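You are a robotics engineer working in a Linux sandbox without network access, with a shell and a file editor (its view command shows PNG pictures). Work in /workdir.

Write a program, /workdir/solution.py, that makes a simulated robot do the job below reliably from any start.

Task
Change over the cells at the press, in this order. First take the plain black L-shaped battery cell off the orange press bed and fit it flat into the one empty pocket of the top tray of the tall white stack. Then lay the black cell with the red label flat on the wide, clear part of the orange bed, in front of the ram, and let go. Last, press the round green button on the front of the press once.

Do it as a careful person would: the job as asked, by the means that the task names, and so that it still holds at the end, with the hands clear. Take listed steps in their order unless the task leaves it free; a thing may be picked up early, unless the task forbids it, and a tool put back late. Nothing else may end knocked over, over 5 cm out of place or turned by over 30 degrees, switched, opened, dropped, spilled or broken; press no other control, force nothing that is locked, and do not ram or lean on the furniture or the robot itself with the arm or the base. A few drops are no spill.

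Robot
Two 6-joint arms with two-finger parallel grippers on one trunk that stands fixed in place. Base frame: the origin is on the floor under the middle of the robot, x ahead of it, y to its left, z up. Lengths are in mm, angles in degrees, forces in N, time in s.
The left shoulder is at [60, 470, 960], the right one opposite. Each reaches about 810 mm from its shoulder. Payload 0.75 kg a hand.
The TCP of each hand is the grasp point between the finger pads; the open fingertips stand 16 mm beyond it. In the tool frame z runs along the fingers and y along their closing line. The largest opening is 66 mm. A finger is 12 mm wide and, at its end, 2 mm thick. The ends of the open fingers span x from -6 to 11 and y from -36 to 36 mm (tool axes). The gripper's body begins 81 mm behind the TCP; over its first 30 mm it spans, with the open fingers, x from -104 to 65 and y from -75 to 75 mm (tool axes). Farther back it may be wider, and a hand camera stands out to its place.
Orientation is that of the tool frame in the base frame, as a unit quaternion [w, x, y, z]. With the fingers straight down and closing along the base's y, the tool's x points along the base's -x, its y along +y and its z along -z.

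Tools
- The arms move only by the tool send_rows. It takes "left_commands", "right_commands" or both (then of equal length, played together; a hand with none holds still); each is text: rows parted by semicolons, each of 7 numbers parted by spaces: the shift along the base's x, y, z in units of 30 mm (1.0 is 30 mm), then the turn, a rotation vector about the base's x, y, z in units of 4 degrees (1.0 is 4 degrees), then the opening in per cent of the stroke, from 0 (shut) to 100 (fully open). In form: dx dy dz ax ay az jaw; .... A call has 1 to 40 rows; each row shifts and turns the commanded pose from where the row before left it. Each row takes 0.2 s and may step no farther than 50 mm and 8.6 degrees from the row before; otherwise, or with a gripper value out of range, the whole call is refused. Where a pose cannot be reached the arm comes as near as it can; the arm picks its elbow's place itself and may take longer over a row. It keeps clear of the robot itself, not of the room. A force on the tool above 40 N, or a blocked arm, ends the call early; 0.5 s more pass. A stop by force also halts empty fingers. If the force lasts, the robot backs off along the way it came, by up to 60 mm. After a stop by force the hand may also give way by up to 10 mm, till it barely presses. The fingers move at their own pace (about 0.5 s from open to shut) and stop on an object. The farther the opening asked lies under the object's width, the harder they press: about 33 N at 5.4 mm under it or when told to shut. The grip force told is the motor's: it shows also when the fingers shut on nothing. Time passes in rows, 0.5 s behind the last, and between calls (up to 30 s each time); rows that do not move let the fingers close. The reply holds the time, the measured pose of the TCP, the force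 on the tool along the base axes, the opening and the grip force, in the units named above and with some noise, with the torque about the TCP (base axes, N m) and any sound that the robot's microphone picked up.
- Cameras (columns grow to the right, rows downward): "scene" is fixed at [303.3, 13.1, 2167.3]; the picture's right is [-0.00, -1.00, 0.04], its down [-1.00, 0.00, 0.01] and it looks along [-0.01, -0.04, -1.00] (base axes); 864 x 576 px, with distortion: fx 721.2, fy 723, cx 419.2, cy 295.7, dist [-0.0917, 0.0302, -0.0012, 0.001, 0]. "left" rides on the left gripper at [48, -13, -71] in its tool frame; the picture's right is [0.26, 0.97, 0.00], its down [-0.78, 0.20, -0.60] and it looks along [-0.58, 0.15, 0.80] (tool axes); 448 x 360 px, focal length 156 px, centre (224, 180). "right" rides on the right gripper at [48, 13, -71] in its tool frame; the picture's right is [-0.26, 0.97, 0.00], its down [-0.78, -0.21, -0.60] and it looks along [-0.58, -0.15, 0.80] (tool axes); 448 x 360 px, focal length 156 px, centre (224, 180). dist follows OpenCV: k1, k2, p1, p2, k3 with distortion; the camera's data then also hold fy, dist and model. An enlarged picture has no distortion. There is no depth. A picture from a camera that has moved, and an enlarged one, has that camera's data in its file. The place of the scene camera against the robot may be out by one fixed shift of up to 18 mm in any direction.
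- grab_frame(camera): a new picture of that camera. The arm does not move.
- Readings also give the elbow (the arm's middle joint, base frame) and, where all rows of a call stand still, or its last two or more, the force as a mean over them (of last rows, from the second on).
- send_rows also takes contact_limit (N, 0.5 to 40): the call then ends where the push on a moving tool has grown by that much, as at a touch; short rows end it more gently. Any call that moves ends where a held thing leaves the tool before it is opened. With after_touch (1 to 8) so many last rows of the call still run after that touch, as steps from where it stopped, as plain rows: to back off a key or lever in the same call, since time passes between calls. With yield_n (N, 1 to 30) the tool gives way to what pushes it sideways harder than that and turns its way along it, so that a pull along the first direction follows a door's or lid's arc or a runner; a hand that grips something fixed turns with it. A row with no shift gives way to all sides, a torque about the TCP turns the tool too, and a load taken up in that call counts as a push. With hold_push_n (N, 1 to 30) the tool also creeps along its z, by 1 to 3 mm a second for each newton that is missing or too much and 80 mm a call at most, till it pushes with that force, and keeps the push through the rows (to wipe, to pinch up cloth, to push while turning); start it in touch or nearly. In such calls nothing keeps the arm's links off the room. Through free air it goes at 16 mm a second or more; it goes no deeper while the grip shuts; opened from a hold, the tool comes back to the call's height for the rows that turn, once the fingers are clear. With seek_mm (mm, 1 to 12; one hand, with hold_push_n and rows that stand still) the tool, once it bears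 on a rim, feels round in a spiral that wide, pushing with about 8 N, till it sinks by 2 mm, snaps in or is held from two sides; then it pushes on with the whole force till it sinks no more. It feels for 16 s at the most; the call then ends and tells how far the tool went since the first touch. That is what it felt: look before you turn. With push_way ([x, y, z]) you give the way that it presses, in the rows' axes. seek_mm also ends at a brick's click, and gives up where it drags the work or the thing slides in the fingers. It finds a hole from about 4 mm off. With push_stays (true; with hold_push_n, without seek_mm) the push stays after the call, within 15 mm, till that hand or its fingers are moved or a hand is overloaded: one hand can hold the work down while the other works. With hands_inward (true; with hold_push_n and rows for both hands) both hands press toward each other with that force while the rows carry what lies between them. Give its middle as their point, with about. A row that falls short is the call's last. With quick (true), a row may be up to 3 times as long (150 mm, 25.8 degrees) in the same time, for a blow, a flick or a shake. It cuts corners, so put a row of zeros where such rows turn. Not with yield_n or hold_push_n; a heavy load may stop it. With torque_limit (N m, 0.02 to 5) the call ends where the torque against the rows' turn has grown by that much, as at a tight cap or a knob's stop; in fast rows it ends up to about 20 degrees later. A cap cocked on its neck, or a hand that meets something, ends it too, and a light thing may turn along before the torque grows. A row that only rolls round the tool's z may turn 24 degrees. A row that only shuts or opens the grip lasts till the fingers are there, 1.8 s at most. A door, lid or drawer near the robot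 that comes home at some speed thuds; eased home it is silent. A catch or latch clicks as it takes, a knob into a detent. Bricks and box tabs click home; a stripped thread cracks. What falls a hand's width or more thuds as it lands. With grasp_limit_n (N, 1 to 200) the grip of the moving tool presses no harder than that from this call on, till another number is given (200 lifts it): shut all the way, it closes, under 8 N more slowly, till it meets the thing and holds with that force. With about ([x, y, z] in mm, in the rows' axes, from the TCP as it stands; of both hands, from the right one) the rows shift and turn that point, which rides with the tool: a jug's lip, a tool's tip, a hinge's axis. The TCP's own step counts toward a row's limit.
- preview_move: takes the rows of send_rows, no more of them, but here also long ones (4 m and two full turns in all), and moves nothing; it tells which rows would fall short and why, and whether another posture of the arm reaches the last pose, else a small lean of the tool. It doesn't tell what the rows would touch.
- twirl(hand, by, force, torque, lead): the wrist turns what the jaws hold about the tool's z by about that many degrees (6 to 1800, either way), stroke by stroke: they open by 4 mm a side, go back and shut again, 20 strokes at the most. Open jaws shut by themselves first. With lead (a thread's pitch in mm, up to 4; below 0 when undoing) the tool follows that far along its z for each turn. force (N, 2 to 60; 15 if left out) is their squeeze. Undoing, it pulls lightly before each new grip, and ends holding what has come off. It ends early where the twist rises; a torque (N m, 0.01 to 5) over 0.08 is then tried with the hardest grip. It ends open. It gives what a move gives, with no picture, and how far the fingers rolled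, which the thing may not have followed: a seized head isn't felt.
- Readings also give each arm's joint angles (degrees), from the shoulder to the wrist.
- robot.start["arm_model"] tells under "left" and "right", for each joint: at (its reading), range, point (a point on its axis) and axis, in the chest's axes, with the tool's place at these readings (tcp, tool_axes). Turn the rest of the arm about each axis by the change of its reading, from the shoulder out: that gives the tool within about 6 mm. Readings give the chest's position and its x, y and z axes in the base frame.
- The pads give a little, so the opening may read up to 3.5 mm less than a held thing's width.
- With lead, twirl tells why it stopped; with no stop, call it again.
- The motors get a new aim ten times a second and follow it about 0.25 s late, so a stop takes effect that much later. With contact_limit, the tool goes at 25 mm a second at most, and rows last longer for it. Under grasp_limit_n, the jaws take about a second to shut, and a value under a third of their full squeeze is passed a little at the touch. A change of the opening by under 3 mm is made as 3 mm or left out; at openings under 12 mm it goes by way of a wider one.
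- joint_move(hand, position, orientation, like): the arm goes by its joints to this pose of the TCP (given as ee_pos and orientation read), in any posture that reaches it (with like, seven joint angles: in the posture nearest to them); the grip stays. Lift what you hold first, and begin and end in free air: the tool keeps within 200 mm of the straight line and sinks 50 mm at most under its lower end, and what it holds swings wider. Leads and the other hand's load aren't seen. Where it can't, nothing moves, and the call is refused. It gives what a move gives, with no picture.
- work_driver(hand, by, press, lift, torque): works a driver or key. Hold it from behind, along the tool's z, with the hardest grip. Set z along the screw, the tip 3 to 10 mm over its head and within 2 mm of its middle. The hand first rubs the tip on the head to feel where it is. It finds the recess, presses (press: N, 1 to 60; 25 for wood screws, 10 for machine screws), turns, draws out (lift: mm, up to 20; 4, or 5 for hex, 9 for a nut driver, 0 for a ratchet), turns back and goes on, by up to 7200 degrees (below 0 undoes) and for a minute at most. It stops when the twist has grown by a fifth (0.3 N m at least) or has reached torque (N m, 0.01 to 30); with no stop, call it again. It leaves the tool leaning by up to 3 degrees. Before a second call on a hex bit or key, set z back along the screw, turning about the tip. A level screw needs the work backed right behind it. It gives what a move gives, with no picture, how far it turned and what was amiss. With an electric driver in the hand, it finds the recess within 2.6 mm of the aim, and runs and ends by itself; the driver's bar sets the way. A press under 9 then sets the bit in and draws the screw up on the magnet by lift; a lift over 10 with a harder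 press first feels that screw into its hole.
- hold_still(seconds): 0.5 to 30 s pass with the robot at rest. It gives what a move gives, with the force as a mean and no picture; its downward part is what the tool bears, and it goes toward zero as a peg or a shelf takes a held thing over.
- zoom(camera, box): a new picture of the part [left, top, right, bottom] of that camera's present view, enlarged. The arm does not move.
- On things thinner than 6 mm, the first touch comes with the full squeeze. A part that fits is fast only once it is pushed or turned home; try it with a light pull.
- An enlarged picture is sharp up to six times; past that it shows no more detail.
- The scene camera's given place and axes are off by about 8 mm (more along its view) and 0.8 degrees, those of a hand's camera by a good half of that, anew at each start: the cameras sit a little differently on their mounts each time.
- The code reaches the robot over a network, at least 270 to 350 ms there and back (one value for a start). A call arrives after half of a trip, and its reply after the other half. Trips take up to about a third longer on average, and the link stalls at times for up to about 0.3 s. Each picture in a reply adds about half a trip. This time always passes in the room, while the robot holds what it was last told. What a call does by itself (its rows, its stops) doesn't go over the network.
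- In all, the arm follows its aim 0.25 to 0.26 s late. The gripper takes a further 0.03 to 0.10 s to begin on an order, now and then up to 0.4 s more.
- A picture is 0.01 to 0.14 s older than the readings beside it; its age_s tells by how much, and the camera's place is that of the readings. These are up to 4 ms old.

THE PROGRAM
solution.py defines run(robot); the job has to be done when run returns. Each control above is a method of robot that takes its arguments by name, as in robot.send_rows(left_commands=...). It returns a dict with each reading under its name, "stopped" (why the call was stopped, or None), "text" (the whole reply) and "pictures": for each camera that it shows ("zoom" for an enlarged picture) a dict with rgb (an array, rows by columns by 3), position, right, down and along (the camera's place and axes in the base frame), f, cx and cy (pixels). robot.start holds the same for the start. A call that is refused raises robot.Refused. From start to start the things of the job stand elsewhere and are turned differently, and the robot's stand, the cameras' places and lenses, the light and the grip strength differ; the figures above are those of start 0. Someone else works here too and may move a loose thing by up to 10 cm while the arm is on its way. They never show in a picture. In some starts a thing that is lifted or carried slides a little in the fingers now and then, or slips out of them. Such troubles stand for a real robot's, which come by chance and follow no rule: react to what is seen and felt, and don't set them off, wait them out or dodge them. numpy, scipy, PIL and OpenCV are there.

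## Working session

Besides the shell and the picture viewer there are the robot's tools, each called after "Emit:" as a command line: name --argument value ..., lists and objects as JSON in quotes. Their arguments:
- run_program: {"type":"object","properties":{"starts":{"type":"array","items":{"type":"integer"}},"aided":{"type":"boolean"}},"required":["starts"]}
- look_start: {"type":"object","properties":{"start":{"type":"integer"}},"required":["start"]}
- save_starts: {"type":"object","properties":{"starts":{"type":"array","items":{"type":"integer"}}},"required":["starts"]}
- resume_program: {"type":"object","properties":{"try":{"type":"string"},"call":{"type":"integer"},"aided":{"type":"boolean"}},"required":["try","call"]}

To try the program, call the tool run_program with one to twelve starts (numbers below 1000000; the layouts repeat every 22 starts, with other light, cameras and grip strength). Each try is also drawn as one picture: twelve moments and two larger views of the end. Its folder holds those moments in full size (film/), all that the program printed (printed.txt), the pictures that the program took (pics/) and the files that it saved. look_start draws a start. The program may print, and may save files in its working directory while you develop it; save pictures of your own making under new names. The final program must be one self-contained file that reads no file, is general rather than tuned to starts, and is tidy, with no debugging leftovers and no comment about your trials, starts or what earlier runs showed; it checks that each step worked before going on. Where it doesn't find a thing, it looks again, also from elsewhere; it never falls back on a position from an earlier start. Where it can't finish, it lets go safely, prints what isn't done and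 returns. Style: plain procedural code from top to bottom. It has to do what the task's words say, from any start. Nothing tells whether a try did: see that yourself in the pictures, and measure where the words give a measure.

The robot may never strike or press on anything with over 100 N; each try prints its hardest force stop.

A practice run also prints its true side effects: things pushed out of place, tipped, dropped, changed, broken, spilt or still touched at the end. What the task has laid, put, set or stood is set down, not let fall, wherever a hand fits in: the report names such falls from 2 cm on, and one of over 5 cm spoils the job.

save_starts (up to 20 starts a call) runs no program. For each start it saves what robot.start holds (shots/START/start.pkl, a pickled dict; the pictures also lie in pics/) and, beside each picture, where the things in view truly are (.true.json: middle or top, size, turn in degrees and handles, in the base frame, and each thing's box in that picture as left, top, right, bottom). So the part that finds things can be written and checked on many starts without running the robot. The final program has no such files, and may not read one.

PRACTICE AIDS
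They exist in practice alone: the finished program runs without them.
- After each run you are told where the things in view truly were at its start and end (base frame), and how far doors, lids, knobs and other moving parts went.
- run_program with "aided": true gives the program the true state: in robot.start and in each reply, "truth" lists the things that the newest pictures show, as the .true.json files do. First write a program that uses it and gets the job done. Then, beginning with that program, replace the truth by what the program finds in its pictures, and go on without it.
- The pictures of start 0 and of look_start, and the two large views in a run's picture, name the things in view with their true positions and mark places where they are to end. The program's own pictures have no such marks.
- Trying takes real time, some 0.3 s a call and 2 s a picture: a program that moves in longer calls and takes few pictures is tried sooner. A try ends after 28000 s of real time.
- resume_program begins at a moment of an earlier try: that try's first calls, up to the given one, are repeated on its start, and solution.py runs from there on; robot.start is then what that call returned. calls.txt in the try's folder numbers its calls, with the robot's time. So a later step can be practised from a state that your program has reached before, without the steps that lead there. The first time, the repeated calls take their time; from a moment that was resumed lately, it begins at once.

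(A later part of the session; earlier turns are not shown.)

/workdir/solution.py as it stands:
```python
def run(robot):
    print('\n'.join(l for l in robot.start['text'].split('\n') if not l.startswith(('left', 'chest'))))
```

```bash
cd /workdir; cat src/10_head.py src/2*.py src/3*.py
```

```text
"""Cell changeover at the press.

The left hand moves the plain cell from the press bed into the empty tray pocket, the right
hand lays the red-label cell on the bed and then presses the green button once.

The scene camera finds the things roughly. The arms' readings are some degrees off, so each
hand then measures its own place by fitting known outlines in its camera's pictures.
Poses are 4 x 4 matrices; lengths are in mm and angles in degrees.
"""
import cv2
import numpy as np
from numpy.linalg import inv, norm
from scipy.optimize import least_squares
from scipy.spatial.transform import Rotation

# Heights of the surfaces that a cell can lie on, and the area in which things are sought.
LEVEL = {"bed": 875.0, "tray": 860.0, "bench": 760.0}
WORK_MIDDLE = [420.0, 0.0]
WORK_REACH = 520.0

# A cell, seen from above in its own frame: x along the long arm, the tabs toward +y.
CELL = np.array([[10.4, 28.7], [10.4, 5.6], [-49, 5.6], [-49, -30.5], [49, -30.5], [49, 28.7]])
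CELL_RIMS = (1.9, 3.5)
CELL_HULL = np.array([[x, y, z] for x, y in [(-49, -31), (49, -31), (49, 44), (11, 44), (-49, 6)]
                      for z in (0, 5)])
LABEL = np.array([[x, y, 4] for x in range(-28, -1, 2) for y in range(-19, -6, 2)])
BARE_FACE = LABEL + [42, 0, 0]
SHORT_ARM = LABEL + [45, 30, 0]
GRIP_POINT = np.array([0.0, -12.5, 1.5])
GRIP_WIDTH = 36.0

# The tray's pockets about its middle, turned like the cells in them.
POCKETS = np.array([[x, y, 0.0] for x in (-62, 62) for y in (-99, 0, 99)])
STACK_BOX = ([-132, -165, -100], [132, 165, 7])

# The press, in a frame on the middle of its bed's top, x toward the ram.
BED = np.array([[-68, -117], [68, -117], [68, 117], [-68, 117], [-68, -117]])
BED_THICK = 10.0
CLEAR_SPOT = np.array([0.0, 48.0, 0.0])
CLEAR_REACH = 62.0
PRESS_BOXES = [([74, -123, -115], [170, 123, 131]), ([96, -30, 131], [170, 60, 190]),
               ([-46, -57, 0], [68, -19, 15]), ([-68, -117, -65], [74, 117, 0]),
               ([-77, -130, -115], [74, 130, -63])]

# The green button on the press. In its own frame x points up and z out of its face;
# the stroke counter is given in that frame, and so is the lean of the hand that presses it.
BUTTON = np.array([-61.0, -60.0, -39.0])
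BUTTON_RADIUS = 10.9
COUNTER = ([-14, 72, -6], [14, 134, -6])
BUTTON_LEAN = -28

# The hand, in its tool frame. Finger points are for the +y finger with the jaws shut.
STROKE = 66.0
TIP = np.array([3.0, 0.0, 16.0])
TIP_HALF_WIDTH = 4.9
FINGER_EDGES = [([8.2, 2.8, 14.5], [12.3, 11.8, -6], [1, 1, 0], 14),
                ([5.9, 0, 16], [0.1, 0, 16], [0, -1, 1], 8),
                ([-2.6, 0.15, 14], [-12.7, 2.95, -14], [-1, -1, 0], 14)]
FINGER_HULL = np.array([[7.9, 0, 16], [7.9, 2.1, 16], [-1.9, 0, 16], [-1.9, 2.1, 16], [16, 0, -27],
                        [18, 34, -32], [-18, 0, -27], [-18, 30, -27], [22, 36, -62], [22, 0, -62],
                        [-24, 0, -62], [-24, 36, -62]])
HAND_BOXES = [([-24, -75, -100], [24, 75, -81]), ([-104, -23, -128], [-60, 23, -83]),
              ([38, -27, -95], [66, 27, -68]), ([-22, -69, -81], [22, 69, -30]),
              ([-35, -35, -200], [35, 35, -100])]
HAND_POINTS = np.array([[x, y, z] for a, b in HAND_BOXES for x in np.linspace(a[0], b[0], 3)
                        for y in np.linspace(a[1], b[1], 7) for z in np.linspace(a[2], b[2], 3)])
OPEN_FINGERS = np.vstack([(FINGER_HULL + [0, STROKE / 2, 0]) * [1, side, 1] for side in (-1, 1)])

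# The arm: which of the seven readings are joints, how far each joint's command has to lead
# it before it moves, and the least bend of the elbow at which the arm still steers well,
# with the distance from shoulder to wrist at that bend.
JOINTS = [0, 1, 3, 4, 5, 6]
FRICTION_LEAD = np.array([0.17, 1.05, 0.42, 0.1, 0.18, 0.1])
LEAST_ELBOW = 36.0
ARM_LENGTH = 591.0
EASING = (0.45, 0.75, 0.92, 1.0)

# The longest shift of one row: in free air, onto the button, and off it without a bounce.
FULL_PACE = 48.0
PRESS_PACE = 1.2
RELEASE_PACE = 0.8

# How high over a surface the hand travels, and how far before the button it lines up.
HOVER = 35.0
STANDOFF = 18.0


# ---------------------------------------------------------------- poses

def pose(shift=(0, 0, 0), turn=(0, 0, 0)):
    """The pose with this position and this rotation vector."""
    result = np.eye(4)
    result[:3, :3] = Rotation.from_rotvec(turn, degrees=True).as_matrix()
    result[:3, 3] = shift
    return result


def apply(frame, points):
    return np.asarray(points, float) @ frame[:3, :3].T + frame[:3, 3]


def difference(start, end):
    """The shift and the rotation vector, in base axes, that lead from one pose to another."""
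    turn = Rotation.from_matrix(end[:3, :3] @ start[:3, :3].T).as_rotvec(degrees=True)
    return np.concatenate([end[:3, 3] - start[:3, 3], turn])


def displaced(frame, change):
    """The pose shifted and turned about its own origin, in base axes."""
    result = pose(frame[:3, 3] + change[:3], change[3:])
    result[:3, :3] = result[:3, :3] @ frame[:3, :3]
    return result


def raised(frame, height):
    return pose([0, 0, height]) @ frame


def yawed(frame, angle):
    return displaced(frame, [0, 0, 0, 0, 0, angle])


def heading(frame):
    """How far a pose is turned about the vertical, told by its y axis."""
    return np.degrees(np.arctan2(-frame[0, 1], frame[1, 1]))


def hand_pose(tip, yaw, lean=0.0):
    """Fingers down with their tips at a point. At yaw 0 the camera is on the robot's side;
    a positive lean tips the hand about its closing line toward the camera's side."""
    return pose(tip, [0, 0, yaw]) @ pose(turn=[0, 180 - lean, 0]) @ pose(-TIP)


# ---------------------------------------------------------------- arms

def make_arm(robot, hand, obstacles):
    """All that is known of one arm. 'error' leads from its read pose to its true one, and
    'command' holds the orientation that its motors were last told."""
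    start = robot.start
    model = start["arm_model"][hand]
    chest = np.eye(4)
    chest[:3, :3] = np.transpose(start["chest axes"])
    chest[:3, 3] = start["chest position"]
    axes = np.array(model["axis"])[JOINTS] @ chest[:3, :3].T
    arm = {"robot": robot, "hand": hand, "reply": start, "side": 1 if hand == "left" else -1,
           "axes": axes / norm(axes, axis=1, keepdims=True),
           "pivots": apply(chest, np.array(model["point"])[JOINTS]),
           "zero": np.array(model["at"])[JOINTS], "range": np.array(model["range"])[JOINTS],
           "lead": np.zeros(6), "error": np.zeros(6), "opening": STROKE, "calibrated": False,
           "obstacles": obstacles, "sounds": ""}
    arm["home"] = arm["command"] = read_pose(arm)
    arm["mount"] = inv(arm["home"]) @ camera_pose(start["pictures"][hand])
    return arm


def reading(arm, name):
    return np.array(arm["reply"][f"{arm['hand']}_{name}"], float)


def read_pose(arm):
    result = pose(reading(arm, "ee_pos"))
    result[:3, :3] = Rotation.from_quat(np.roll(reading(arm, "orientation"), -1)).as_matrix()
    return result


def true_pose(arm):
    return displaced(read_pose(arm), arm["error"])


def bearing(arm, point):
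    """The direction in which a point lies from the arm's shoulder."""
    return np.degrees(np.arctan2(point[1] - arm["pivots"][0, 1], point[0] - arm["pivots"][0, 0]))


def forward(arm, angles):
    """The tool's pose at these joint angles, and its change per degree of each joint."""
    turns = Rotation.from_rotvec(arm["axes"] * (angles - arm["zero"])[:, None], degrees=True)
    frame, axes, pivots = np.eye(4), [], []
    for axis, pivot, turn in zip(arm["axes"], arm["pivots"], turns.as_matrix()):
        axes.append(frame[:3, :3] @ axis)
        pivots.append(apply(frame, pivot))
        joint = np.eye(4)
        joint[:3, :3], joint[:3, 3] = turn, pivot - turn @ pivot
        frame = frame @ joint
    frame = frame @ arm["home"]
    sweep = np.radians(np.cross(axes, frame[:3, 3] - pivots))
    return frame, np.hstack([sweep, axes]).T


def solve(arm, goal, angles):
    """Joint angles, near the given ones, that bring the read pose as near the goal as can be."""
    low, high = arm["range"].T + [[3], [-3]]
    low[2], low[5], high[5] = LEAST_ELBOW - 15, -np.inf, np.inf
    for _ in range(15):
        frame, rates = forward(arm, angles)
        change = np.linalg.lstsq(rates, difference(frame, goal), rcond=1e-4)[0]
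        last, angles = angles, np.clip(angles + change / max(1, abs(change).max() / 30), low, high)
        if abs(angles - last).max() < 0.02:
            break
    return angles


def joints(arm):
    return solve(arm, read_pose(arm), reading(arm, "joint angles")[JOINTS])


def posture(arm, goal):
    """The joint angles for a true pose, elbow up and with the wrist's roll within a half turn."""
    goal = displaced(goal, -arm["error"])
    waist = -arm["side"] * bearing(arm, goal[:3, 3])
    angles = solve(arm, goal, np.array([waist, 20, 80, 0, 80, waist + arm["side"] * heading(goal)]))
    angles[5] = (angles[5] + 180) % 360 - 180
    return angles


def within_reach(arm, goal):
    """The pose, drawn toward the shoulder as far as the arm's length demands."""
    wrist = apply(displaced(goal, -arm["error"]) @ inv(arm["home"]), arm["pivots"][4])
    x, y, z = wrist - arm["pivots"][1]
    excess = 1 - np.sqrt(max(ARM_LENGTH ** 2 - z ** 2, 0)) / np.hypot(x, y)
    return pose(max(excess, 0) * np.array([-x, -y, 0])) @ goal


def trace(arm, goals):
    """The joint angles along straight lines through true poses, kept within reach. The hand turns
    about the vertical, so that what it holds stays level, and the way round that the wrist allows."""
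    here, path = true_pose(arm), [joints(arm)]
    for goal in goals:
        end = within_reach(arm, goal)
        swing = posture(arm, end) - path[-1]
        yaw = heading(end) - heading(here)
        yaw += 360 * round((arm["side"] * (swing[5] - swing[0]) - yaw) / 360)
        change = difference(here, yawed(end, -yaw))
        count = int(max(norm(change[:3]) / 25, (norm(change[3:]) + abs(yaw)) / 7)) + 1
        for part in np.arange(1, count + 1) / count:
            point = within_reach(arm, yawed(displaced(here, part * change), part * yaw))
            path.append(solve(arm, displaced(point, -arm["error"]), path[-1]))
        here = end
    return path


def send(arm, steps, pace=FULL_PACE):
    """Play steps (shift and rotation vector); returns whether they were cut short."""
    rows = []
    for change in steps:
        count = int(max(norm(change[:3]) / pace, norm(change[3:]) / 8.4)) + 1
        numbers = [*change[:3] / count / 30, *change[3:] / count / 4, 100 * arm["opening"] / STROKE]
        rows += [" ".join(f"{number:.4f}" for number in numbers)] * count
    for first in range(0, len(rows), 40):
        commands = {arm["hand"] + "_commands": ";".join(rows[first:first + 40])}
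        try:
            reply = arm["reply"] = arm["robot"].send_rows(**commands)
        except arm["robot"].Refused:
            return True
        arm["sounds"] += " ".join(line for line in reply["text"].split("\n") if "heard" in line)
        if reply["stopped"] or "out of reach" in reply["text"]:
            return True
    return False


def move(arm, *goals, touch=False, pace=FULL_PACE):
    """Go through true poses, leading each joint by its friction; returns whether it was stopped.
    With 'touch' the last pose may lie behind a surface, on which the hand then rests."""
    path, lead = trace(arm, goals), arm["lead"]
    path[-1:] = [path[-2] + part * (path[-1] - path[-2]) for part in EASING]
    aims = [forward(arm, path[0] + lead)[0]]
    for last, angles in zip(path, path[1:]):
        lead = np.clip(lead + 20 * (angles - last), -FRICTION_LEAD, FRICTION_LEAD)
        aims.append(forward(arm, angles + lead)[0])
    sag = difference(aims[0], arm["command"])
    aims = [displaced(aim, sag) for aim in aims]
    stopped = send(arm, [difference(*pair) for pair in zip(aims, aims[1:])] + [np.zeros(6)] * 2, pace)
    reached = joints(arm)
    arm["lead"], arm["command"] = lead + path[-1] - reached, aims[-1]
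    if stopped:
        arm["lead"], arm["command"] = np.zeros(6), read_pose(arm)
    elif not touch:
        stuck = np.clip(arm["lead"], -FRICTION_LEAD, FRICTION_LEAD)
        arm["lead"] = np.where(abs(reached - path[0]) > 0.3, lead, stuck)
    return stopped


def back_off(arm, shift):
    """Draw the hand back slowly and straight. A lead for friction would make it waver."""
    aim = pose(shift) @ forward(arm, joints(arm) + arm["lead"])[0]
    stopped = send(arm, [np.append(shift, [0, 0, 0])], RELEASE_PACE)
    arm["lead"] = np.zeros(6) if stopped else solve(arm, aim, joints(arm)) - joints(arm)


def clearance(arm, points):
    """The least distance between points in the room and the obstacles found so far."""
    least = np.inf
    for frame, low, high in arm["obstacles"]:
        local = apply(inv(frame), points)
        gap = np.maximum(low - local, local - high)
        least = min(least, (norm(np.maximum(gap, 0), axis=1) + np.minimum(gap.max(1), 0)).min())
    return least


def above_obstacles(arm, goal):
    """The pose, raised till the hand and its open fingers are well clear of the obstacles."""
    while clearance(arm, apply(goal, np.vstack([HAND_POINTS, OPEN_FINGERS]))) < 25:
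        goal = within_reach(arm, raised(goal, 10))
    return goal


def strain(arm, angles):
    """0 for an easy posture; it grows near obstacles and near the limits of the joints."""
    body = apply(displaced(forward(arm, angles)[0], arm["error"]), HAND_POINTS)
    return (max(0, 12 - clearance(arm, body)) ** 2 / 4 + max(0, LEAST_ELBOW + 8 - angles[2]) ** 2 / 8
            + max(0, abs(angles[5]) - 155) ** 2 / 8)


def travel(arm, goal):
    """Go up, across and down to a pose, turning at the end of the way that has more room."""
    here, best = true_pose(arm), None
    for rise in (0, 40, 80):
        top = max(here[2, 3], goal[2, 3]) + rise
        start, end = raised(here, top - here[2, 3]), raised(goal, top - goal[2, 3])
        for place, turn in ((end, start), (start, end)):
            corner = turn.copy()
            corner[:3, 3] = place[:3, 3]
            goals = [start, corner, end, goal]
            cost = max(strain(arm, angles) for angles in trace(arm, goals)) + rise / 20
            if best is None or cost < best[0]:
                best = cost, goals
        if best[0] < rise / 20 + 2:
            break
    return move(arm, *best[1])


def set_opening(arm, opening):
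    arm["opening"] = opening
    send(arm, [np.zeros(6)] * 3)


def holding(arm):
    return arm["opening"] < GRIP_WIDTH and abs(reading(arm, "grip_width") - GRIP_WIDTH + 1.5) < 5


def park(arm):
    """Lift the hand and take it out to its side, clear of the work and of the scene camera's view."""
    here, rest = true_pose(arm), hand_pose([330, 540 * arm["side"], 1060], 0)
    if norm(here[:3, 3] - rest[:3, 3]) > 60:
        lifted = raised(here, max(0, 1000 - here[2, 3]))
        move(arm, lifted, pose(rest[:3, 3] - lifted[:3, 3]) @ lifted, rest)


# ---------------------------------------------------------------- pictures

def camera_pose(picture):
    result = pose(picture["position"])
    axes = np.transpose([picture["right"], picture["down"], picture["along"]])
    result[:3, :3] = Rotation.from_matrix(axes).as_matrix()
    return result


def pixels(picture, points):
    """Where points, given in the camera's frame, show in the picture."""
    middle = np.array([picture["cx"], picture["cy"]]) - 0.5
    return points[..., :2] / np.maximum(points[..., 2:], 1.0) * picture["f"] + middle


def sample(image, places, outside=None):
    places = np.clip(places, -1e4, 1e4).astype(np.float32)
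    border = cv2.BORDER_REPLICATE if outside is None else cv2.BORDER_CONSTANT
    return cv2.remap(image, places[..., 0], places[..., 1], cv2.INTER_LINEAR,
                     borderMode=border, borderValue=outside or 0)


def probe(picture, image, frame, points):
    """What an image of the picture holds at points given in a frame; 0 outside the picture."""
    return sample(image, pixels(picture, apply(inv(picture["eye"]) @ frame, points))[None], 0.0)[0]


def take(robot, camera, points=None):
    """A picture without distortion, enlarged round points given in the camera's frame.
    Its 'eye' is the camera's pose and its 'clear' marks the pixels that are not hidden."""
    whole = robot.start["pictures"][camera]
    size = np.array(whole["rgb"].shape[1::-1])
    corner, span = np.zeros(2), size
    if points is not None:
        places = np.clip(pixels(whole, points), 0, size)
        low, high = places.min(0), places.max(0)
        span = size * np.clip(((high - low) / size).max(), 0.2, 1)
        corner = np.clip((low + high - span) / 2, 0, size - span)
    box = [int(round(edge)) for edge in (*corner, *(corner + span))]
    picture = dict(robot.zoom(camera=camera, box=box)["pictures"]["zoom"])
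    picture["eye"] = camera_pose(picture)
    picture["clear"] = np.ones(picture["rgb"].shape[:2], np.float32)
    return picture


def hide(picture, points, margin):
    """Leave out the part of a picture that a body covers, given by its corners in the room."""
    corners = pixels(picture, apply(inv(picture["eye"]), points)).clip(-2e4, 2e4).astype(np.int32)
    picture["clear"] = picture["clear"].copy()
    hull = cv2.convexHull(corners)
    cv2.fillConvexPoly(picture["clear"], hull, 0)
    cv2.polylines(picture["clear"], [hull], True, 0, int(2 * picture["f"] * np.radians(margin)) + 1)


def look_down(robot):
    """The scene camera's picture of the work area."""
    area = [[WORK_MIDDLE[0] + x, WORK_MIDDLE[1] + y, LEVEL["bench"]]
            for x in (-WORK_REACH / 2, WORK_REACH / 2) for y in (-WORK_REACH, WORK_REACH)]
    return take(robot, "scene", apply(inv(camera_pose(robot.start["pictures"]["scene"])), area))


def look(arm):
    """A picture of the hand's camera, with the fingers left out."""
    picture, tool = take(arm["robot"], arm["hand"]), true_pose(arm)
    picture["eye"] = tool @ arm["mount"]
    finger = FINGER_HULL + [0, reading(arm, "grip_width") / 2, 0]
    for side in (-1, 1):
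        hide(picture, apply(tool, finger * [1, side, 1]), 1.3 if arm["calibrated"] else 4.5)
    return picture


def contrast(picture, ground):
    """An image in which that ground is bright and a black thing on it is dark."""
    red, green, blue = cv2.split(picture["rgb"].astype(np.float32))
    if ground == "bed":
        return red - blue
    if ground in ("bench", "button"):
        return 3 * np.maximum(green - (red + blue) / 2, -12)
    return 100 * np.log((red + green + blue) / 3 + 10)


def unlikeness(picture, cell):
    """An image that is dark where the picture has the colour of this cell, whatever lies round it."""
    rgb = picture["rgb"].astype(np.float32)
    return norm(rgb - np.median(probe(picture, rgb, cell, BARE_FACE), axis=0), axis=2)


def ground_map(picture, ground):
    """+1 where the picture shows that ground's colour, -1 where it shows something else."""
    red, green, blue = cv2.split(cv2.GaussianBlur(picture["rgb"].astype(np.float32), (0, 0), 1))
    white = np.minimum(np.minimum(red, green), blue)
    greenness = (green - np.maximum(red, blue)) / (green + 10)
    shares = {"bed": ((red - blue) / (red + 20) - 0.28) / 0.08,
              "tray": (white / np.percentile(white, 97) - 0.52) / 0.08,
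              "bench": (greenness - 0.03) / 0.05, "button": (greenness - 0.3) / 0.08}
    shares["any"] = np.max([shares["bed"], shares["tray"], shares["bench"]], axis=0)
    return np.clip(shares[ground], -1, 1) * picture["clear"]


def search(picture, ground, shapes, place, reach, turn):
    """Match flat shapes in the plane of 'place', within a reach and a turn of it. Each shape
    is an outline with what is expected inside and round it: the ground (+) or not (-).
    Returns the best pose and its score, which is 1 for a whole and perfect match."""
    grain = 2.0 if reach < 150 else 3.0
    half = int((max(norm(shape[0], axis=1).max() for shape in shapes) + 12) / grain)
    cells = int(reach / grain)
    x, y = np.meshgrid(*[np.arange(-cells - half, cells + half + 1) * grain] * 2)
    places = pixels(picture, apply(inv(picture["eye"]) @ place, np.dstack([x, y, 0 * x])))
    view = sample(ground_map(picture, ground), places, outside=0.0)
    pattern = np.zeros((2 * half + 1,) * 2, np.float32)
    for corners, inside, around in shapes:
        inner = np.zeros(pattern.shape, np.uint8)
        cv2.fillPoly(inner, [np.round((corners / grain + half) * 16).astype(np.int32)], 1, shift=4)
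        ring = (cv2.distanceTransform(1 - inner, cv2.DIST_L2, 3) * grain <= 10) & (inner == 0)
        pattern += (inside * (inner / inner.sum()) + around * ring / ring.sum()) / 2 / len(shapes)

    def match(yaw):
        turned = cv2.warpAffine(pattern, cv2.getRotationMatrix2D((half, half), -yaw, 1), pattern.shape)
        scores = cv2.matchTemplate(view, turned, cv2.TM_CCORR)
        row, column = np.unravel_index(scores.argmax(), scores.shape)
        return float(scores.max()), (column - cells) * grain, (row - cells) * grain, yaw

    rough = max(match(float(yaw)) for yaw in range(-turn, turn + 1, 5))
    score, x, y, yaw = max(match(rough[3] + step) for step in range(-2, 3))
    return place @ pose([x, y, 0], [0, 0, yaw]), score


def outline(shape, low, high, offsets=((0, 0, 0),)):
    """Edge points of slabs: their lower and upper rim, the way along them and the way outward."""
    points, ways = [], []
    for start, end in zip(shape, shape[1:]):
        length = norm(end - start)
        for along in np.arange(3.5, length - 3, 2.5):
            points.append([*(start + (end - start) * along / length), 0])
            ways.append([*(end - start) / length, 0])
    points = np.vstack([np.add(points, offset) for offset in offsets])
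    ways = np.tile(ways, (len(offsets), 1))
    return points + [0, 0, low], points + [0, 0, high], ways, np.cross(ways, [0, 0, 1])


def finger_edges(opening):
    points, ways, outward = [], [], []
    for mirror in ([1, -1, 1], [1, 1, 1]):
        for start, end, out, count in FINGER_EDGES:
            points += list((np.linspace(start, end, count) + [0, opening / 2, 0]) * mirror)
            ways += [np.subtract(end, start) * mirror / norm(np.subtract(end, start))] * count
            outward += [np.multiply(out, mirror)] * count
    return np.array(points), np.array(points), np.array(ways), np.array(outward)


def find_steps(image, places, normals, reach):
    """The strongest rise of the image along each normal: how far off it lies, and its height."""
    offsets = np.arange(-reach - 1.5, reach + 1.6, 0.5)
    lines = places[:, None] + offsets[:, None] * normals[:, None]
    sideways = (normals[:, ::-1] * [1, -1])[:, None]
    profile = np.mean([sample(image, lines + k * sideways) for k in (-2, -1, 0, 1, 2)], axis=0)
    rise = profile[:, 4:] - profile[:, :-4]
    peak = rise[:, 1:-1].argmax(axis=1) + 1
    before, top, after = (rise[np.arange(len(rise)), peak + k] for k in (-1, 0, 1))
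    fine = np.clip((before - after) / np.minimum(before - 2 * top + after, -1e-6), -2, 2) / 4
    return offsets[2:-2][peak] + fine, top * (top >= np.maximum(before, after))


def fit(picture, image, edges, guess, doubt):
    """Refine a thing's pose so that its edges lie on rises of the image. 'doubt' tells how far
    the guess may be off along and about the thing's axes. Returns the pose, the share of the
    visible edge points that agree with it, and their number."""
    low, high, ways, outward = edges
    start, doubt = inv(picture["eye"]) @ guess, np.array(doubt, float)
    change = np.zeros(6)
    for reach in (doubt[:3].max() + 2) * np.array([1, 0.7, 0.45, 0.3, 0.15, 0, 0]):
        frame = start @ pose(change[:3], change[3:])
        facing = np.sum((inv(frame)[:3, 3] - high) * outward, axis=1) > 0
        points = np.where(facing[:, None], low, high)
        places = pixels(picture, apply(frame, points))
        seen = sample(picture["clear"], places[None], outside=0.0)[0] > 0.99
        seen &= apply(frame, points)[:, 2] > 20
        if seen.sum() < 15:
            return guess, 0.0, 0
        points, places = points[seen], places[seen]
        normals = (pixels(picture, apply(frame, points + ways[seen])) - places)[:, ::-1] * [1, -1]
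        away = pixels(picture, apply(frame, points + outward[seen])) - places
        normals *= (np.sign(np.sum(normals * away, axis=1)) / norm(normals, axis=1))[:, None]
        scale = picture["f"] / np.median(apply(frame, points)[:, 2])
        span = max(2.5, reach * scale)
        offsets, heights = find_steps(image, places, normals, round(span))
        strong = heights > max(8, 0.25 * np.percentile(heights, 70))
        found = places + offsets[:, None] * normals
        noise = max(0.35, 0.15 * scale, (span - 2.5) / 4)

        def misses(trial):
            moved = pixels(picture, apply(start @ pose(trial[:3], trial[3:]), points))
            return np.sum((moved - found) * normals, axis=1)

        def cost(trial):
            gaps = misses(trial)[strong] / noise
            return np.concatenate([np.sign(gaps) * np.sqrt(np.log1p(gaps ** 2)) / 2, trial / doubt])

        change = least_squares(cost, change, x_scale=doubt, max_nfev=15).x
    agree = strong & (abs(misses(change)) < max(1.0, 0.5 * scale))
    return guess @ pose(change[:3], change[3:]), agree.mean(), int(agree.sum())
```

```bash
cd /workdir; cat src/4*.py src/5*.py
```

```text
# ---------------------------------------------------------------- finding things

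def work_area(ground, yaw=0):
    return pose([*WORK_MIDDLE, LEVEL[ground]], [0, 0, yaw])


def view_pose(arm, point, distance, lean=15):
    """The hand at a distance from a point, pointing at it from the shoulder's side."""
    return within_reach(arm, hand_pose(point, bearing(arm, point), lean) @ pose([0, 0, -distance]))


def survey(arm, find, *details):
    """Seek a thing with the scene camera and, failing that, with the hand's from above."""
    park(arm)
    for across in (None, None, 300, 0, -150):
        if across is None:
            found = find(look_down(arm["robot"]), *details)
        else:
            move(arm, view_pose(arm, [WORK_MIDDLE[0], across * arm["side"], LEVEL["bed"]], 230))
            found = find(look(arm), *details)
        if found is not None:
            return found
    return None


def find_bed(picture):
    """The press bed as a ground: its name, its pose and what it looks like."""
    shapes = [(BED, 1, -1)]
    found, score = search(picture, "bed", shapes, work_area("bed"), WORK_REACH, 40)
    if score < 0.45:
        return None
    return {"name": "bed", "pose": found, "reach": 170, "slack": 3.0, "shapes": shapes,
            "colour": "any", "edges": outline(BED, -BED_THICK, 0)}


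def match_tray(picture, place, reach):
    """The tray with five cells and an empty pocket, as a ground, with the score of the match."""
    trays = []
    for empty, pocket in enumerate(POCKETS):
        filled = np.delete(POCKETS, empty, axis=0)
        shapes = [(CELL + other[:2], -1, 1) for other in filled] + [(CELL + pocket[:2], 2, 0)]
        found, score = search(picture, "tray", shapes, place, reach, 5)
        trays.append({"name": "tray", "pose": found, "reach": 160, "slack": 1.2, "shapes": shapes,
                      "edges": outline(CELL, *CELL_RIMS, filled), "filled": filled, "pocket": pocket,
                      "score": score})
    return max(trays, key=lambda tray: tray["score"])


def find_tray(picture):
    cell, _ = search(picture, "tray", [(CELL, -1, 1)], work_area("tray"), WORK_REACH, 180)
    tray = match_tray(picture, work_area("tray", heading(cell)), WORK_REACH)
    return tray if tray["score"] > 0.4 else None


def has_label(picture, cell):
    red, green, blue = probe(picture, picture["rgb"].astype(np.float32), cell, LABEL).T
    return np.mean(red > 1.35 * np.maximum(green, blue) + 15) > 0.15


def search_cell(picture, ground, place, reach, turn):
    return search(picture, ground.get("colour", ground["name"]), [(CELL, -1, 1)], place, reach, turn)


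def match_cell(picture, ground, labelled):
    """The best match of a loose cell, with or without the label, on a ground.
    A dark strip is no cell: the ground then shows where the short arm should be."""
    picture, bare = dict(picture), ground_map(picture, ground["name"])
    for pocket in ground.get("filled", []):
        hide(picture, apply(ground["pose"], CELL_HULL + pocket), 0)
    for _ in range(4):
        rough, score = search_cell(picture, ground, ground["pose"], ground["reach"], 180)
        if score < 0.35:
            break
        cell = measure_cell(picture, ground, rough, [6, 6, 6, 4, 4, 4])
        if (cell is not None and has_label(picture, cell) == labelled
                and np.mean(probe(picture, bare, cell, SHORT_ARM) > 0) < 0.2):
            return cell, score
        hide(picture, apply(rough, CELL_HULL), 0)
    return None, 0.0


def find_cell(picture, grounds, labelled):
    """The ground on which the loose cell lies, and its rough pose."""
    matches = [(*match_cell(picture, ground, labelled), ground) for ground in grounds]
    cell, score, ground = max(matches, key=lambda match: match[1])
    return None if cell is None else (ground, cell)


def fix(arm, picture, ground, anew=False):
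    """Correct the hand's error by where the bed or the tray shows in its picture. It is sought
    widely if asked for anew, or if it is not where it was expected."""
    if "edges" not in ground:
        return True
    name, edges = ground["name"], ground["edges"]
    image = contrast(picture, name) * (-1 if name == "bed" else 1)
    fits = []
    for doubt in ([4, 4, 4, 2, 2, 2], [8, 8, 5, 3, 3, 3], [15, 15, 8, 3, 3, 3]):
        fits.append(fit(picture, image, edges, ground["pose"], doubt))
        if fits[-1][1] > 0.7:
            break
    anew = anew or max(share for _, share, _ in fits) < 0.5
    if anew:
        guess, _ = search(picture, name, ground["shapes"], ground["pose"], 70, 10)
        fits += [fit(picture, image, edges, guess @ pose(turn=tilt), [10, 10, 10, 4, 4, 4])
                 for tilt in ([0, 0, 0], [4, 0, 0], [-4, 0, 0], [0, 4, 0], [0, -4, 0])]
    seen, share, count = max(fits, key=lambda result: result[2])
    if share < 0.5 or count < (40 if anew else 25):
        return False
    arm["error"] = difference(read_pose(arm), ground["pose"] @ inv(seen) @ true_pose(arm))
    ground[arm["hand"]] = arm["error"]
    picture["eye"] = true_pose(arm) @ arm["mount"]
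    return True


def recall(arm, ground):
    """Take up the hand's error that was last measured over a ground."""
    arm["error"] = ground.get(arm["hand"], arm["error"])


def measure_cell(picture, ground, guess, doubt):
    """The exact pose of a cell that shows against a ground near the guess, or None."""
    edges = outline(CELL, *CELL_RIMS)
    cell, share, count = fit(picture, contrast(picture, ground["name"]), edges, guess, doubt)
    if share > 0.7 and count > 25:
        return cell
    cell, share, count = fit(picture, unlikeness(picture, guess), edges, guess, doubt)
    return cell if share > 0.7 and count > 25 else None


def calibrate_camera(arm, ground, spot):
    """Find where the camera sits on the hand from its view of the fingers over a bright spot."""
    fits = []
    for distance in (45, 35, 60):
        travel(arm, view_pose(arm, spot, distance) @ pose([distance / 2 + 10, 0, 0]))
        edges = finger_edges(reading(arm, "grip_width"))
        around = [[x, y, z] for x, z in ((22, 16), (-22, -18)) for y in (-55, 55)]
        picture = take(arm["robot"], arm["hand"], apply(inv(arm["mount"]), around))
        picture["eye"] = arm["mount"]
        image = contrast(picture, ground["name"])
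        fits += [fit(picture, image, edges, pose([x, y, z]), [5, 5, 5, 0.5, 0.5, 0.5])
                 for x in (-5, 5) for y in (-4, 4) for z in (-5, 5)]
        fingers, share, _ = max(fits, key=lambda result: result[2])
        if share > 0.6:
            break
    if share > 0.4:
        arm["error"] = ground[arm["hand"]] = difference(read_pose(arm), true_pose(arm) @ fingers)
        arm["mount"], arm["calibrated"] = inv(fingers) @ arm["mount"], True


def visit_bed(arm, bed):
    """Look at the bed from above and measure the hand's place by it."""
    for distance in (130, 170, 100):
        travel(arm, view_pose(arm, apply(bed["pose"], CLEAR_SPOT / 2), distance))
        if fix(arm, look(arm), bed, anew=True):
            return True
    return False


def visit_tray(arm, rough):
    """Look at the tray from above: which pocket is empty, and where the hand is over it."""
    for distance in (200, 240, 160):
        travel(arm, view_pose(arm, rough["pose"][:3, 3], distance, lean=5))
        picture = look(arm)
        tray = match_tray(picture, rough["pose"], 160)
        pitch = [np.ptp(POCKETS[:, 0]), np.ptp(POCKETS[:, 1]) / 2, 1]
        rows = np.round(apply(inv(rough["pose"]), tray["pose"][:3, 3]) / pitch)
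        tray["pose"] = rough["pose"] @ pose(rows * pitch)
        if fix(arm, picture, tray, anew=True):
            check = match_tray(picture, tray["pose"], 6)
            if check["score"] > 0.6 and (check["pocket"] == tray["pocket"]).all():
                return tray
    return None


# ---------------------------------------------------------------- moving a cell

def track_cell(picture, ground, guess):
    """The exact pose of a loose cell that still lies at or near the guess, or None."""
    cell = measure_cell(picture, ground, guess, [4, 4, 3, 2, 2, 2])
    if cell is None:
        rough, _ = search_cell(picture, ground, guess, 22, 10)
        cell = measure_cell(picture, ground, rough, [6, 6, 6, 4, 4, 4])
    return cell


def locate(arm, grounds, labelled, ground, guess):
    """Find the loose cell: at the guess, then near it, then anywhere.
    Returns its ground, its exact pose and the picture that shows it."""
    if guess is not None:
        picture = look(arm)
        cell = track_cell(picture, ground, guess) if fix(arm, picture, ground) else None
        if cell is not None:
            return ground, cell, picture
    for _ in range(3):
        if guess is None:
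            ground, guess = survey(arm, find_cell, grounds, labelled) or (None, None)
        if guess is None:
            break
        recall(arm, ground)
        for distance in (110, 150):
            travel(arm, above_obstacles(arm, view_pose(arm, guess[:3, 3], distance)))
            picture = look(arm)
            if fix(arm, picture, ground, anew=True):
                cell, _ = match_cell(picture, ground, labelled)
                if cell is not None:
                    return ground, cell, picture
        guess = None
    return None, None, None


def fingertips(aside, opening):
    """Where the fingertips come down, in the cell's frame, with the hand this far off the middle."""
    return GRIP_POINT + [[x, aside + side * (opening / 2 + 1), 0] for x in (-5, 0, 5) for side in (-1, 1)]


def obstructed(arm, cell, tips):
    return clearance(arm, apply(raised(cell, 8), tips)) < 2


def plan_grip(arm, cell, targets, picture, ground, failed):
    """Choose how to hold the cell across its long arm, so that the hand has reach and room at
    both ends and the fingertips come down on free ground. Returns the cost, the hand's pose in
    the cell's frame, the opening to come down with, the target and the choice made."""
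    free, plans = ground_map(picture, ground["name"]), []
    for flip in (0, 180):
        for lean in (0, 8, -8, 15, -15, 22, 28, -22):
            lift = TIP_HALF_WIDTH * abs(np.sin(np.radians(lean)))
            grip = hand_pose(GRIP_POINT + [0, 0, lift], flip, lean)
            arrival, target = min((strain(arm, posture(arm, raised(place, 10) @ grip)) + rank, rank)
                                  for rank, place in enumerate(targets))
            for aside in (0, -4.5, 4.5, -9, 9):
                opening = min(STROKE, GRIP_WIDTH + 12 + 2 * abs(aside))
                tips = fingertips(aside, opening)
                blocked = np.mean(probe(picture, free, cell, tips) < -0.5)
                blocked += ground["name"] == "bed" and obstructed(arm, cell, tips)
                start, choice = pose([0, aside, 0]) @ grip, (flip, lean, aside)
                cost = (strain(arm, posture(arm, raised(cell, 10) @ start)) + arrival + 20 * blocked
                        + ((lean - 5) / 15) ** 2 + abs(aside) / 9 + 6 * failed.count(choice))
                plans.append((cost, start, opening, targets[target], choice))
    return min(plans, key=lambda plan: plan[0])


def lack_of_room(arm, cell):
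    """How far a cell has to slide across its long arm till both fingertips have room beside it."""
    tips = fingertips(0, GRIP_WIDTH + 12)
    return next((way for way in (0, 10, -10, 20, -20) if not obstructed(arm, cell, tips + [0, way, 0])), 0)


def slide(arm, cell, grip, ground, way):
    """Press the shut fingertips on a cell's face and draw it across its long arm."""
    grip = pose([0, GRIP_POINT[1] - grip[1, 3], 0]) @ grip
    travel(arm, raised(cell @ grip, HOVER))
    picture = look(arm)
    fix(arm, picture, ground)
    cell = track_cell(picture, ground, cell)
    if cell is not None:
        arm["opening"] = 0
        for across, height in ((0, 12), (0, -3), (way + 6 * np.sign(way), -3)):
            if move(arm, raised(cell @ pose([0, across, 0]) @ grip, height), touch=height < 0):
                break
        move(arm, raised(true_pose(arm), HOVER))
        set_opening(arm, STROKE)


def pick(arm, cell, grip, opening, ground):
    """Bring the fingertips down on the ground beside the cell, grip it and lift it.
    Returns the cell's pose in the hand, or None with the hand empty and clear."""
    stopped = travel(arm, raised(cell @ grip, HOVER))
    settled, stalled, depth = False, False, 0
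    for _ in range(9):
        picture = look(arm)
        fix(arm, picture, ground)
        cell = track_cell(picture, ground, cell)
        if stopped or cell is None:
            break
        along, across, above = apply(inv(cell), true_pose(arm)[:3, 3]) - grip[:3, 3]
        lined_up = abs(along) < 7 and abs(across) < 4
        settled = lined_up and above < (4 if stalled else -0.5)
        if settled or (depth and above + depth > 12):
            break
        depth = min(depth + 2, 7) if lined_up and above < 18 else 0
        arm["opening"], level = opening, read_pose(arm)[2, 3]
        stopped = move(arm, raised(cell @ grip, -depth or 10), touch=depth > 0)
        stalled = depth > 0 and level - read_pose(arm)[2, 3] < 0.5
    if settled:
        move(arm, true_pose(arm))
        held = inv(true_pose(arm)) @ cell @ pose([0, grip[1, 3] - GRIP_POINT[1], 0])
        set_opening(arm, 0)
        if holding(arm):
            move(arm, raised(true_pose(arm), HOVER))
        if holding(arm):
            return held
    let_go(arm)
    return None


def let_go(arm):
    """Open a little where the hand is, lift it clear and open it fully."""
    if arm["opening"] < GRIP_WIDTH:
        set_opening(arm, GRIP_WIDTH + 4)
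    move(arm, raised(true_pose(arm), 12), raised(true_pose(arm), HOVER))
    set_opening(arm, STROKE)


def look_with_cell(arm, ground, held):
    """Measure the hand's pose over the ground; returns the cell's pose in the hand."""
    picture, tool = look(arm), true_pose(arm)
    image, edges = contrast(picture, ground["name"]), outline(CELL, *CELL_RIMS)
    near, far = (fit(picture, image, edges, tool @ held, doubt)
                 for doubt in ([3, 1.5, 0.7, 1, 1.5, 1], [8, 1.5, 2, 1, 6, 1]))
    cell, share, count = far if far[1] > near[1] + 0.25 else near
    if share > 0.55 and count > 25:
        held = inv(tool) @ cell
    hide(picture, apply(tool @ held, CELL_HULL), 1.5)
    fix(arm, picture, ground)
    return held


def put(arm, held, target, ground):
    """Carry the cell over the target, line it up, set it down and let go.
    Returns False if it left the fingers before that."""
    recall(arm, ground)
    travel(arm, raised(target, HOVER) @ inv(held))
    stalled = False
    for step in range(12):
        if not holding(arm):
            break
        held = look_with_cell(arm, ground, held)
        miss = difference(target, true_pose(arm) @ held)
        off = max(norm(miss[:2]), norm(miss[3:5]) / 2.5, abs(miss[5])) / ground["slack"] / (1 + step / 8)
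        if miss[2] < (4.5 if stalled else 2.5) and off < 2:
            break
        down, level = (miss[2] < 18 and off < 1) or step > 9, read_pose(arm)[2, 3]
        move(arm, raised(target, -1.5 if down else 12) @ inv(held), touch=down)
        stalled = down and level - read_pose(arm)[2, 3] < 0.5
    kept = holding(arm)
    let_go(arm)
    return kept


def lies_in_pocket(cell, pocket):
    corners = apply(inv(pocket) @ cell, np.c_[CELL, 0 * CELL[:, 0]])
    return abs(corners[:, :2] - CELL).max() < 5.5 and corners[:, 2].max() < 2.2


def lies_on_bed(cell, spot):
    corners = apply(inv(spot) @ cell, np.c_[CELL, 0 * CELL[:, 0]])
    return abs(corners[:, :2]).max() < CLEAR_REACH and corners[:, 2].max() < 4


def transfer(arm, labelled, grounds, goal, targets, lies_right):
    """Move a cell to one of the targets on the goal's ground, until it is seen to lie right."""
    ground, cell, failed, slides = None, None, [], 0
    for tries_left in range(12, -1, -1):
        ground, cell, picture = locate(arm, grounds, labelled, ground, cell)
        if cell is None:
            return False
        if ground is goal and lies_right(cell, targets[0]):
            return True
        cost, grip, opening, target, choice = plan_grip(arm, cell, targets, picture, ground, failed)
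        if cost > 60 or not tries_left:
            return False
        way = lack_of_room(arm, cell) if ground["name"] == "bed" and slides < 3 else 0
        if way:
            slide(arm, cell, grip, ground, way)
            slides += 1
            continue
        held = pick(arm, cell, grip, opening, ground)
        if held is None:
            failed.append(choice)
        else:
            ground, cell = (goal, target) if put(arm, held, target, goal) else (None, None)
```

```bash
cd /workdir; cat src/6*.py src/7*.py; cat dev/build.py dev/wrap.py dev/x10.py; ls runs | tail -40
```

```text
# ---------------------------------------------------------------- the button

def look_at(arm, points):
    """An enlarged picture of the hand's camera round points in the room."""
    eye = true_pose(arm) @ arm["mount"]
    picture = take(arm["robot"], arm["hand"], apply(inv(eye), points))
    picture["eye"] = eye
    return picture


def measure_button(arm, guess):
    """The pose of the green disc near a guess, or None."""
    picture = look_at(arm, apply(guess, [[x, y, 0] for x in (-42, 42) for y in (-42, 42)]))
    outward = np.array([[np.cos(angle), np.sin(angle), 0] for angle in np.radians(range(0, 360, 8))])
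    rim = BUTTON_RADIUS * outward
    rough, score = search(picture, "button", [(rim[:, :2], 1, -1)], guess, 30, 0)
    rough[:3, :3] = guess[:3, :3]
    edges = rim, rim, np.cross([0, 0, 1], outward), outward
    face, share, _ = fit(picture, -contrast(picture, "button"), edges, rough, [3, 3, 3, 0.3, 0.3, 0.1])
    return face if score > 0.4 and share > 0.6 else None


def read_counter(arm, face):
    """Which parts of the press's stroke counter are lit, at two pixels a millimetre."""
    low, high = COUNTER
    x, y = np.meshgrid(np.arange(low[0], high[0], 0.5), np.arange(low[1], high[1], 0.5), indexing="ij")
    points = apply(face, np.dstack([x, y, 0 * x + low[2]]))
    picture = look_at(arm, points.reshape(-1, 3))
    red = sample(picture["rgb"], pixels(picture, apply(inv(picture["eye"]), points)))[..., 0]
    return (red > max(120, 0.75 * np.percentile(red, 98))).astype(np.uint8)


def counter_changed(before, after):
    """Whether a digit has changed, however the two views are laid on each other."""
    def unmatched(first, second):
        return int(np.sum(first > cv2.dilate(second, np.ones((3, 3), np.uint8))))

    shifted = [np.roll(after, (x, y), (0, 1)) for x in range(-6, 7) for y in range(-8, 9)]
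    least = min(unmatched(before, other) + unmatched(other, before) for other in shifted)
    return min(before.sum(), after.sum()) > 100 and least > 15


def before_button(face, distance):
    """The hand with the leading corner of its fingertips this far before the button's middle."""
    lean = np.radians(abs(BUTTON_LEAN))
    corner = TIP_HALF_WIDTH * np.array([np.cos(lean), 0, -np.sin(lean)])
    return face @ hand_pose([0, 0, distance] - corner, 0, BUTTON_LEAN)


def face_button(arm, face):
    """Line the open fingers up before the button near a guess; returns its pose, or None."""
    for step in range(7):
        face = measure_button(arm, face)
        if face is None:
            break
        if norm(difference(true_pose(arm), before_button(face, STANDOFF))[:3]) < 1 + step / 2:
            return face
        move(arm, before_button(face, STANDOFF))
    return None


def push_button(arm, face, depth):
    """Push with the shut fingertips and draw back; returns whether the press clicked or counted."""
    set_opening(arm, 0)
    count, arm["sounds"] = read_counter(arm, face), ""
    move(arm, before_button(face, -depth), touch=True, pace=PRESS_PACE)
    back_off(arm, (STANDOFF + depth) * face[:3, 2])
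    move(arm, before_button(face, STANDOFF))
    answered = counter_changed(count, read_counter(arm, face)) or "click" in arm["sounds"]
    set_opening(arm, STROKE)
    return answered


def press_button(arm, bed):
    """Press the green button, and come again only if that failed. The hand comes down close
    before it, since farther back the wrist would meet the robot's own trunk."""
    expected = bed["pose"] @ pose(BUTTON, [0, -90, 0])
    for distance, depth in ((40, 6), (32, 8), (46, 10), (36, 12)):
        travel(arm, before_button(expected, distance))
        face = face_button(arm, expected)
        done = face is not None and push_button(arm, face, depth)
        move(arm, raised(before_button(expected, 46), 50))
        if done:
            return True
    return False


# ---------------------------------------------------------------- the job

def change_over(left, right, obstacles):
    """Do the three steps in their order; returns what is not done, or None."""
    park(left)
    park(right)
    bed = survey(left, find_bed)
    if not bed:
        return "all three steps, as the press bed was not found"
    obstacles += [(bed["pose"], *box) for box in PRESS_BOXES]
    tray = survey(left, find_tray)
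    tray = tray and visit_tray(left, tray)
    if not tray:
        return "all three steps, as the empty pocket was not found"
    obstacles.append((tray["pose"], *STACK_BOX))
    bench = {"name": "bench", "pose": work_area("bench"), "reach": WORK_REACH}

    pocket = tray["pose"] @ pose(tray["pocket"])
    calibrate_camera(left, tray, pocket[:3, 3])
    if not transfer(left, False, [bed, tray, bench], tray, [pocket], lies_in_pocket):
        return "all three steps, as the plain cell could not be brought into its pocket"
    park(left)

    spot = bed["pose"] @ pose(CLEAR_SPOT)
    spots = [yawed(spot, yaw) for yaw in (-90, 0, 180, 90)]
    if not visit_bed(right, bed):
        return "the red-label cell and the button, as the right hand did not find the bed"
    calibrate_camera(right, bed, spot[:3, 3])
    if not transfer(right, True, [bench, bed], bed, spots, lies_on_bed):
        return "the red-label cell and the button, as the cell could not be laid on the bed"

    if not press_button(right, bed):
        return "the green button, as it was not found or the press did not answer to it"
    return None


def run(robot):
    obstacles = []
    left, right = make_arm(robot, "left", obstacles), make_arm(robot, "right", obstacles)
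    missing = change_over(left, right, obstacles)
    park(left)
    park(right)
    print(f"Not done: {missing}." if missing else "Done.")
import glob,sys
src=''.join(open(f).read() for f in sorted(glob.glob('/workdir/src/*.py')))
src=src.rstrip('\n')+'\n'
open('/workdir/dev/core.py','w').write(src)
extra=''.join('\n\n'+open(f).read() for f in sys.argv[1:])
open('/workdir/solution.py','w').write(src+extra)
# ---- development wrapper: records all calls and traces the steps
import pickle as _pk, time as _tm, traceback as _tb
np.set_printoptions(precision=1, suppress=True, linewidth=200)
_LOG = []; _OUT = []
def _say(*a):
    _OUT.append(' '.join(str(x) for x in a))
class _Rec:
    def __init__(s, r): s.r = r; s.start = r.start; s.Refused = r.Refused
    def __getattr__(s, n):
        def f(**k):
            out = getattr(s.r, n)(**k)
            _LOG.append((n, k, out))
            if out.get('stopped'): _say('  STOP', len(_LOG), out['stopped'])
            for l in out.get('text', '').split('\n'):
                if 'sound' in l.lower() or 'heard' in l.lower(): _say('  SOUND', len(_LOG), l[:200])
            return out
        return f
def _p(f):
    if f is None: return None
    return np.r_[f[:3, 3], heading(f), np.degrees(f[:2, 2]) * np.sign(f[2, 2])]
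def _hook(name, show):
    old = globals()[name]
    def f(*a, **k):
        out = old(*a, **k)
        try: _say('%3d %s' % (len(_LOG), name + ('@%.0f' % a[0]['reply']['clock'] if name in ('move', 'set_opening') else '')), show(out, *a, **k))
        except Exception as e: _say(name, 'hook failed', repr(e))
        return out
    globals()[name] = f
_FITS = []
_fit = fit
def fit(picture, image, edges, guess, doubt):
    out = _fit(picture, image, edges, guess, doubt)
    _FITS.append((len(_LOG), dict(picture), edges, guess, out)); return out
_lf = lambda: '%.2f/%d' % _FITS[-1][4][1:]
_hook('find_bed', lambda o, p: o and _p(o['pose']))
_hook('match_tray', lambda o, *a: (_p(o['pose']), o['pocket'][:2], round(o['score'], 2)))
_hook('match_cell', lambda o, p, g, *a: (g['name'], _p(o[0]), round(o[1], 2)))
_hook('fix', lambda o, arm, p, g, anew=False: (g['name'], o, arm['error'], 'edges' in g and '%.2f/%d' % max((f[4][1:] for f in _FITS[-(6 if anew else 1):]), key=lambda r: r[1])))
_hook('measure_cell', lambda o, *a: (_p(o), _lf()))
_hook('calibrate_camera', lambda o, arm, *a: (arm['calibrated'], arm['mount'][:3, 3], _lf()))
_hook('plan_grip', lambda o, *a: (round(o[0], 1), o[2], _p(o[3]), o[4]))
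_hook('move', lambda o, arm, *g, touch=False, **k: (arm['hand'][0] + 'T' * bool(touch), _p(g[-1] @ pose(TIP)), 'miss', difference(g[-1], true_pose(arm)), 'w', float(reading(arm, 'grip_width')), 'e%d' % reading(arm, 'joint angles')[3], 'F', reading(arm, 'contact_force').round()))
_hook('set_opening', lambda o, arm, w: (w, float(reading(arm, 'grip_width')), float(reading(arm, 'gripper_force'))))
_hook('lack_of_room', lambda o, *a: o)
_hook('pick', lambda o, *a: o is not None)
_hook('put', lambda o, *a: o)
_hook('lies_in_pocket', lambda o, c, p: (bool(o), _p(inv(p) @ c)))
_hook('lies_on_bed', lambda o, c, p: (bool(o), _p(inv(p) @ c)))
_hook('measure_button', lambda o, arm, g: (o is not None and (inv(g) @ o)[:3, 3], _lf()))
_hook('counter_changed', lambda o, a, b: (bool(o), int(a.sum()), int(b.sum())))
_hook('press_button', lambda o, *a: o)
_run = run
def run(robot):
    t = _tm.process_time()
    try: _run(_Rec(robot))
    except Exception: _say(_tb.format_exc()); print(_tb.format_exc()[-900:])
    finally:
        _say('cpu', _tm.process_time() - t)
        if type(robot).__name__ != 'Replay':
            _pk.dump((robot.start, _LOG), open('log.pkl', 'wb'))
            open('trace.txt', 'w').write('\n'.join(_OUT).replace('array(', '').replace('np.float64', '').replace('np.True_', 'True').replace(',', '').replace("'", '').replace('(', '').replace(')', '').replace('   ', ' ').replace('  ', ' ') + '\n')
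_SHOTS = []
def _shot(arm, f, tag):
    low, high = COUNTER
    x, y = np.meshgrid(np.arange(low[0], high[0], 0.5), np.arange(low[1], high[1] + 10, 0.5), indexing="ij")
    points = apply(f, np.dstack([x, y, 0 * x + low[2]]))
    picture = look_at(arm, points.reshape(-1, 3))
    _SHOTS.append((tag, sample(picture["rgb"], pixels(picture, apply(inv(picture["eye"]), points)))[::-1, ::-1].copy()))
def transfer(*a): return True
_old_face_button = face_button
def face_button(arm, face):
    face = _old_face_button(arm, face)
    rng = np.random.default_rng(int(face[1, 3] * 1000) % 1000)
    set_opening(arm, 0)
    silent = late = 0
    for k in range(60):
        f = face @ pose([*rng.uniform(-3, 3, 2), rng.uniform(-1.5, 1.5)])
        goals = [before_button(f, 35), before_button(f, STANDOFF)]
        if k % 2: goals.insert(1, before_button(f @ pose([*rng.uniform(-3, 3, 2), 0]), STANDOFF + rng.uniform(-3, 3)))
        move(arm, *goals)
        arm['sounds'] = ''
        move(arm, before_button(f, -6), touch=True, pace=PRESS_PACE)
        silent += 'click' not in arm['sounds']
        arm['sounds'] = ''
        back_off(arm, (STANDOFF + 6) * f[:3, 2])
        move(arm, before_button(f, STANDOFF))
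        late += 'click' in arm['sounds']
        if k % 10 == 9: _shot(arm, face, '-%d +%d' % (silent, late)); silent = late = 0
    _pk.dump(_SHOTS, open('shots.pkl', 'wb'))
    return None
062_start90
063_start68
063_start90
064_start100
064_start101
064_start102
064_start103
064_start104
064_start105
064_start106
064_start107
064_start96
064_start97
064_start98
064_start99
065_start104
066_start104
067_start104
068_start106
069_start104
070_start104
070_start106
070_start97
071_start108
071_start109
071_start110
071_start111
071_start112
071_start113
071_start114
071_start115
071_start116
071_start117
071_start118
071_start119
072_start118
073_start118
073_start74
073_start96
074_start118
```

```bash
cd /workdir; tail -22 runs/071_start119/calls.txt | cut -c1-260; ls runs/071_start119; cat runs/071_start119/printed.txt | tail
```

```text
67 158.9 s zoom
68 161.1 s send_rows
69 161.4 s zoom
70 163.2 s send_rows
71 165.5 s send_rows
72 167.1 s send_rows
73 167.4 s zoom
74 175.7 s send_rows
75 176.0 s zoom
76 178.4 s send_rows
77 178.7 s zoom
78 180.9 s send_rows
79 181.2 s zoom
80 183.2 s send_rows
81 183.5 s zoom
82 189.3 s send_rows
83 196.1 s send_rows
84 198.1 s send_rows
85 198.4 s zoom
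86 200.4 s send_rows
87 202.8 s send_rows
88 211.5 s send_rows
calls.txt
film
film.png
pics
printed.txt
solution.py
Done.
```

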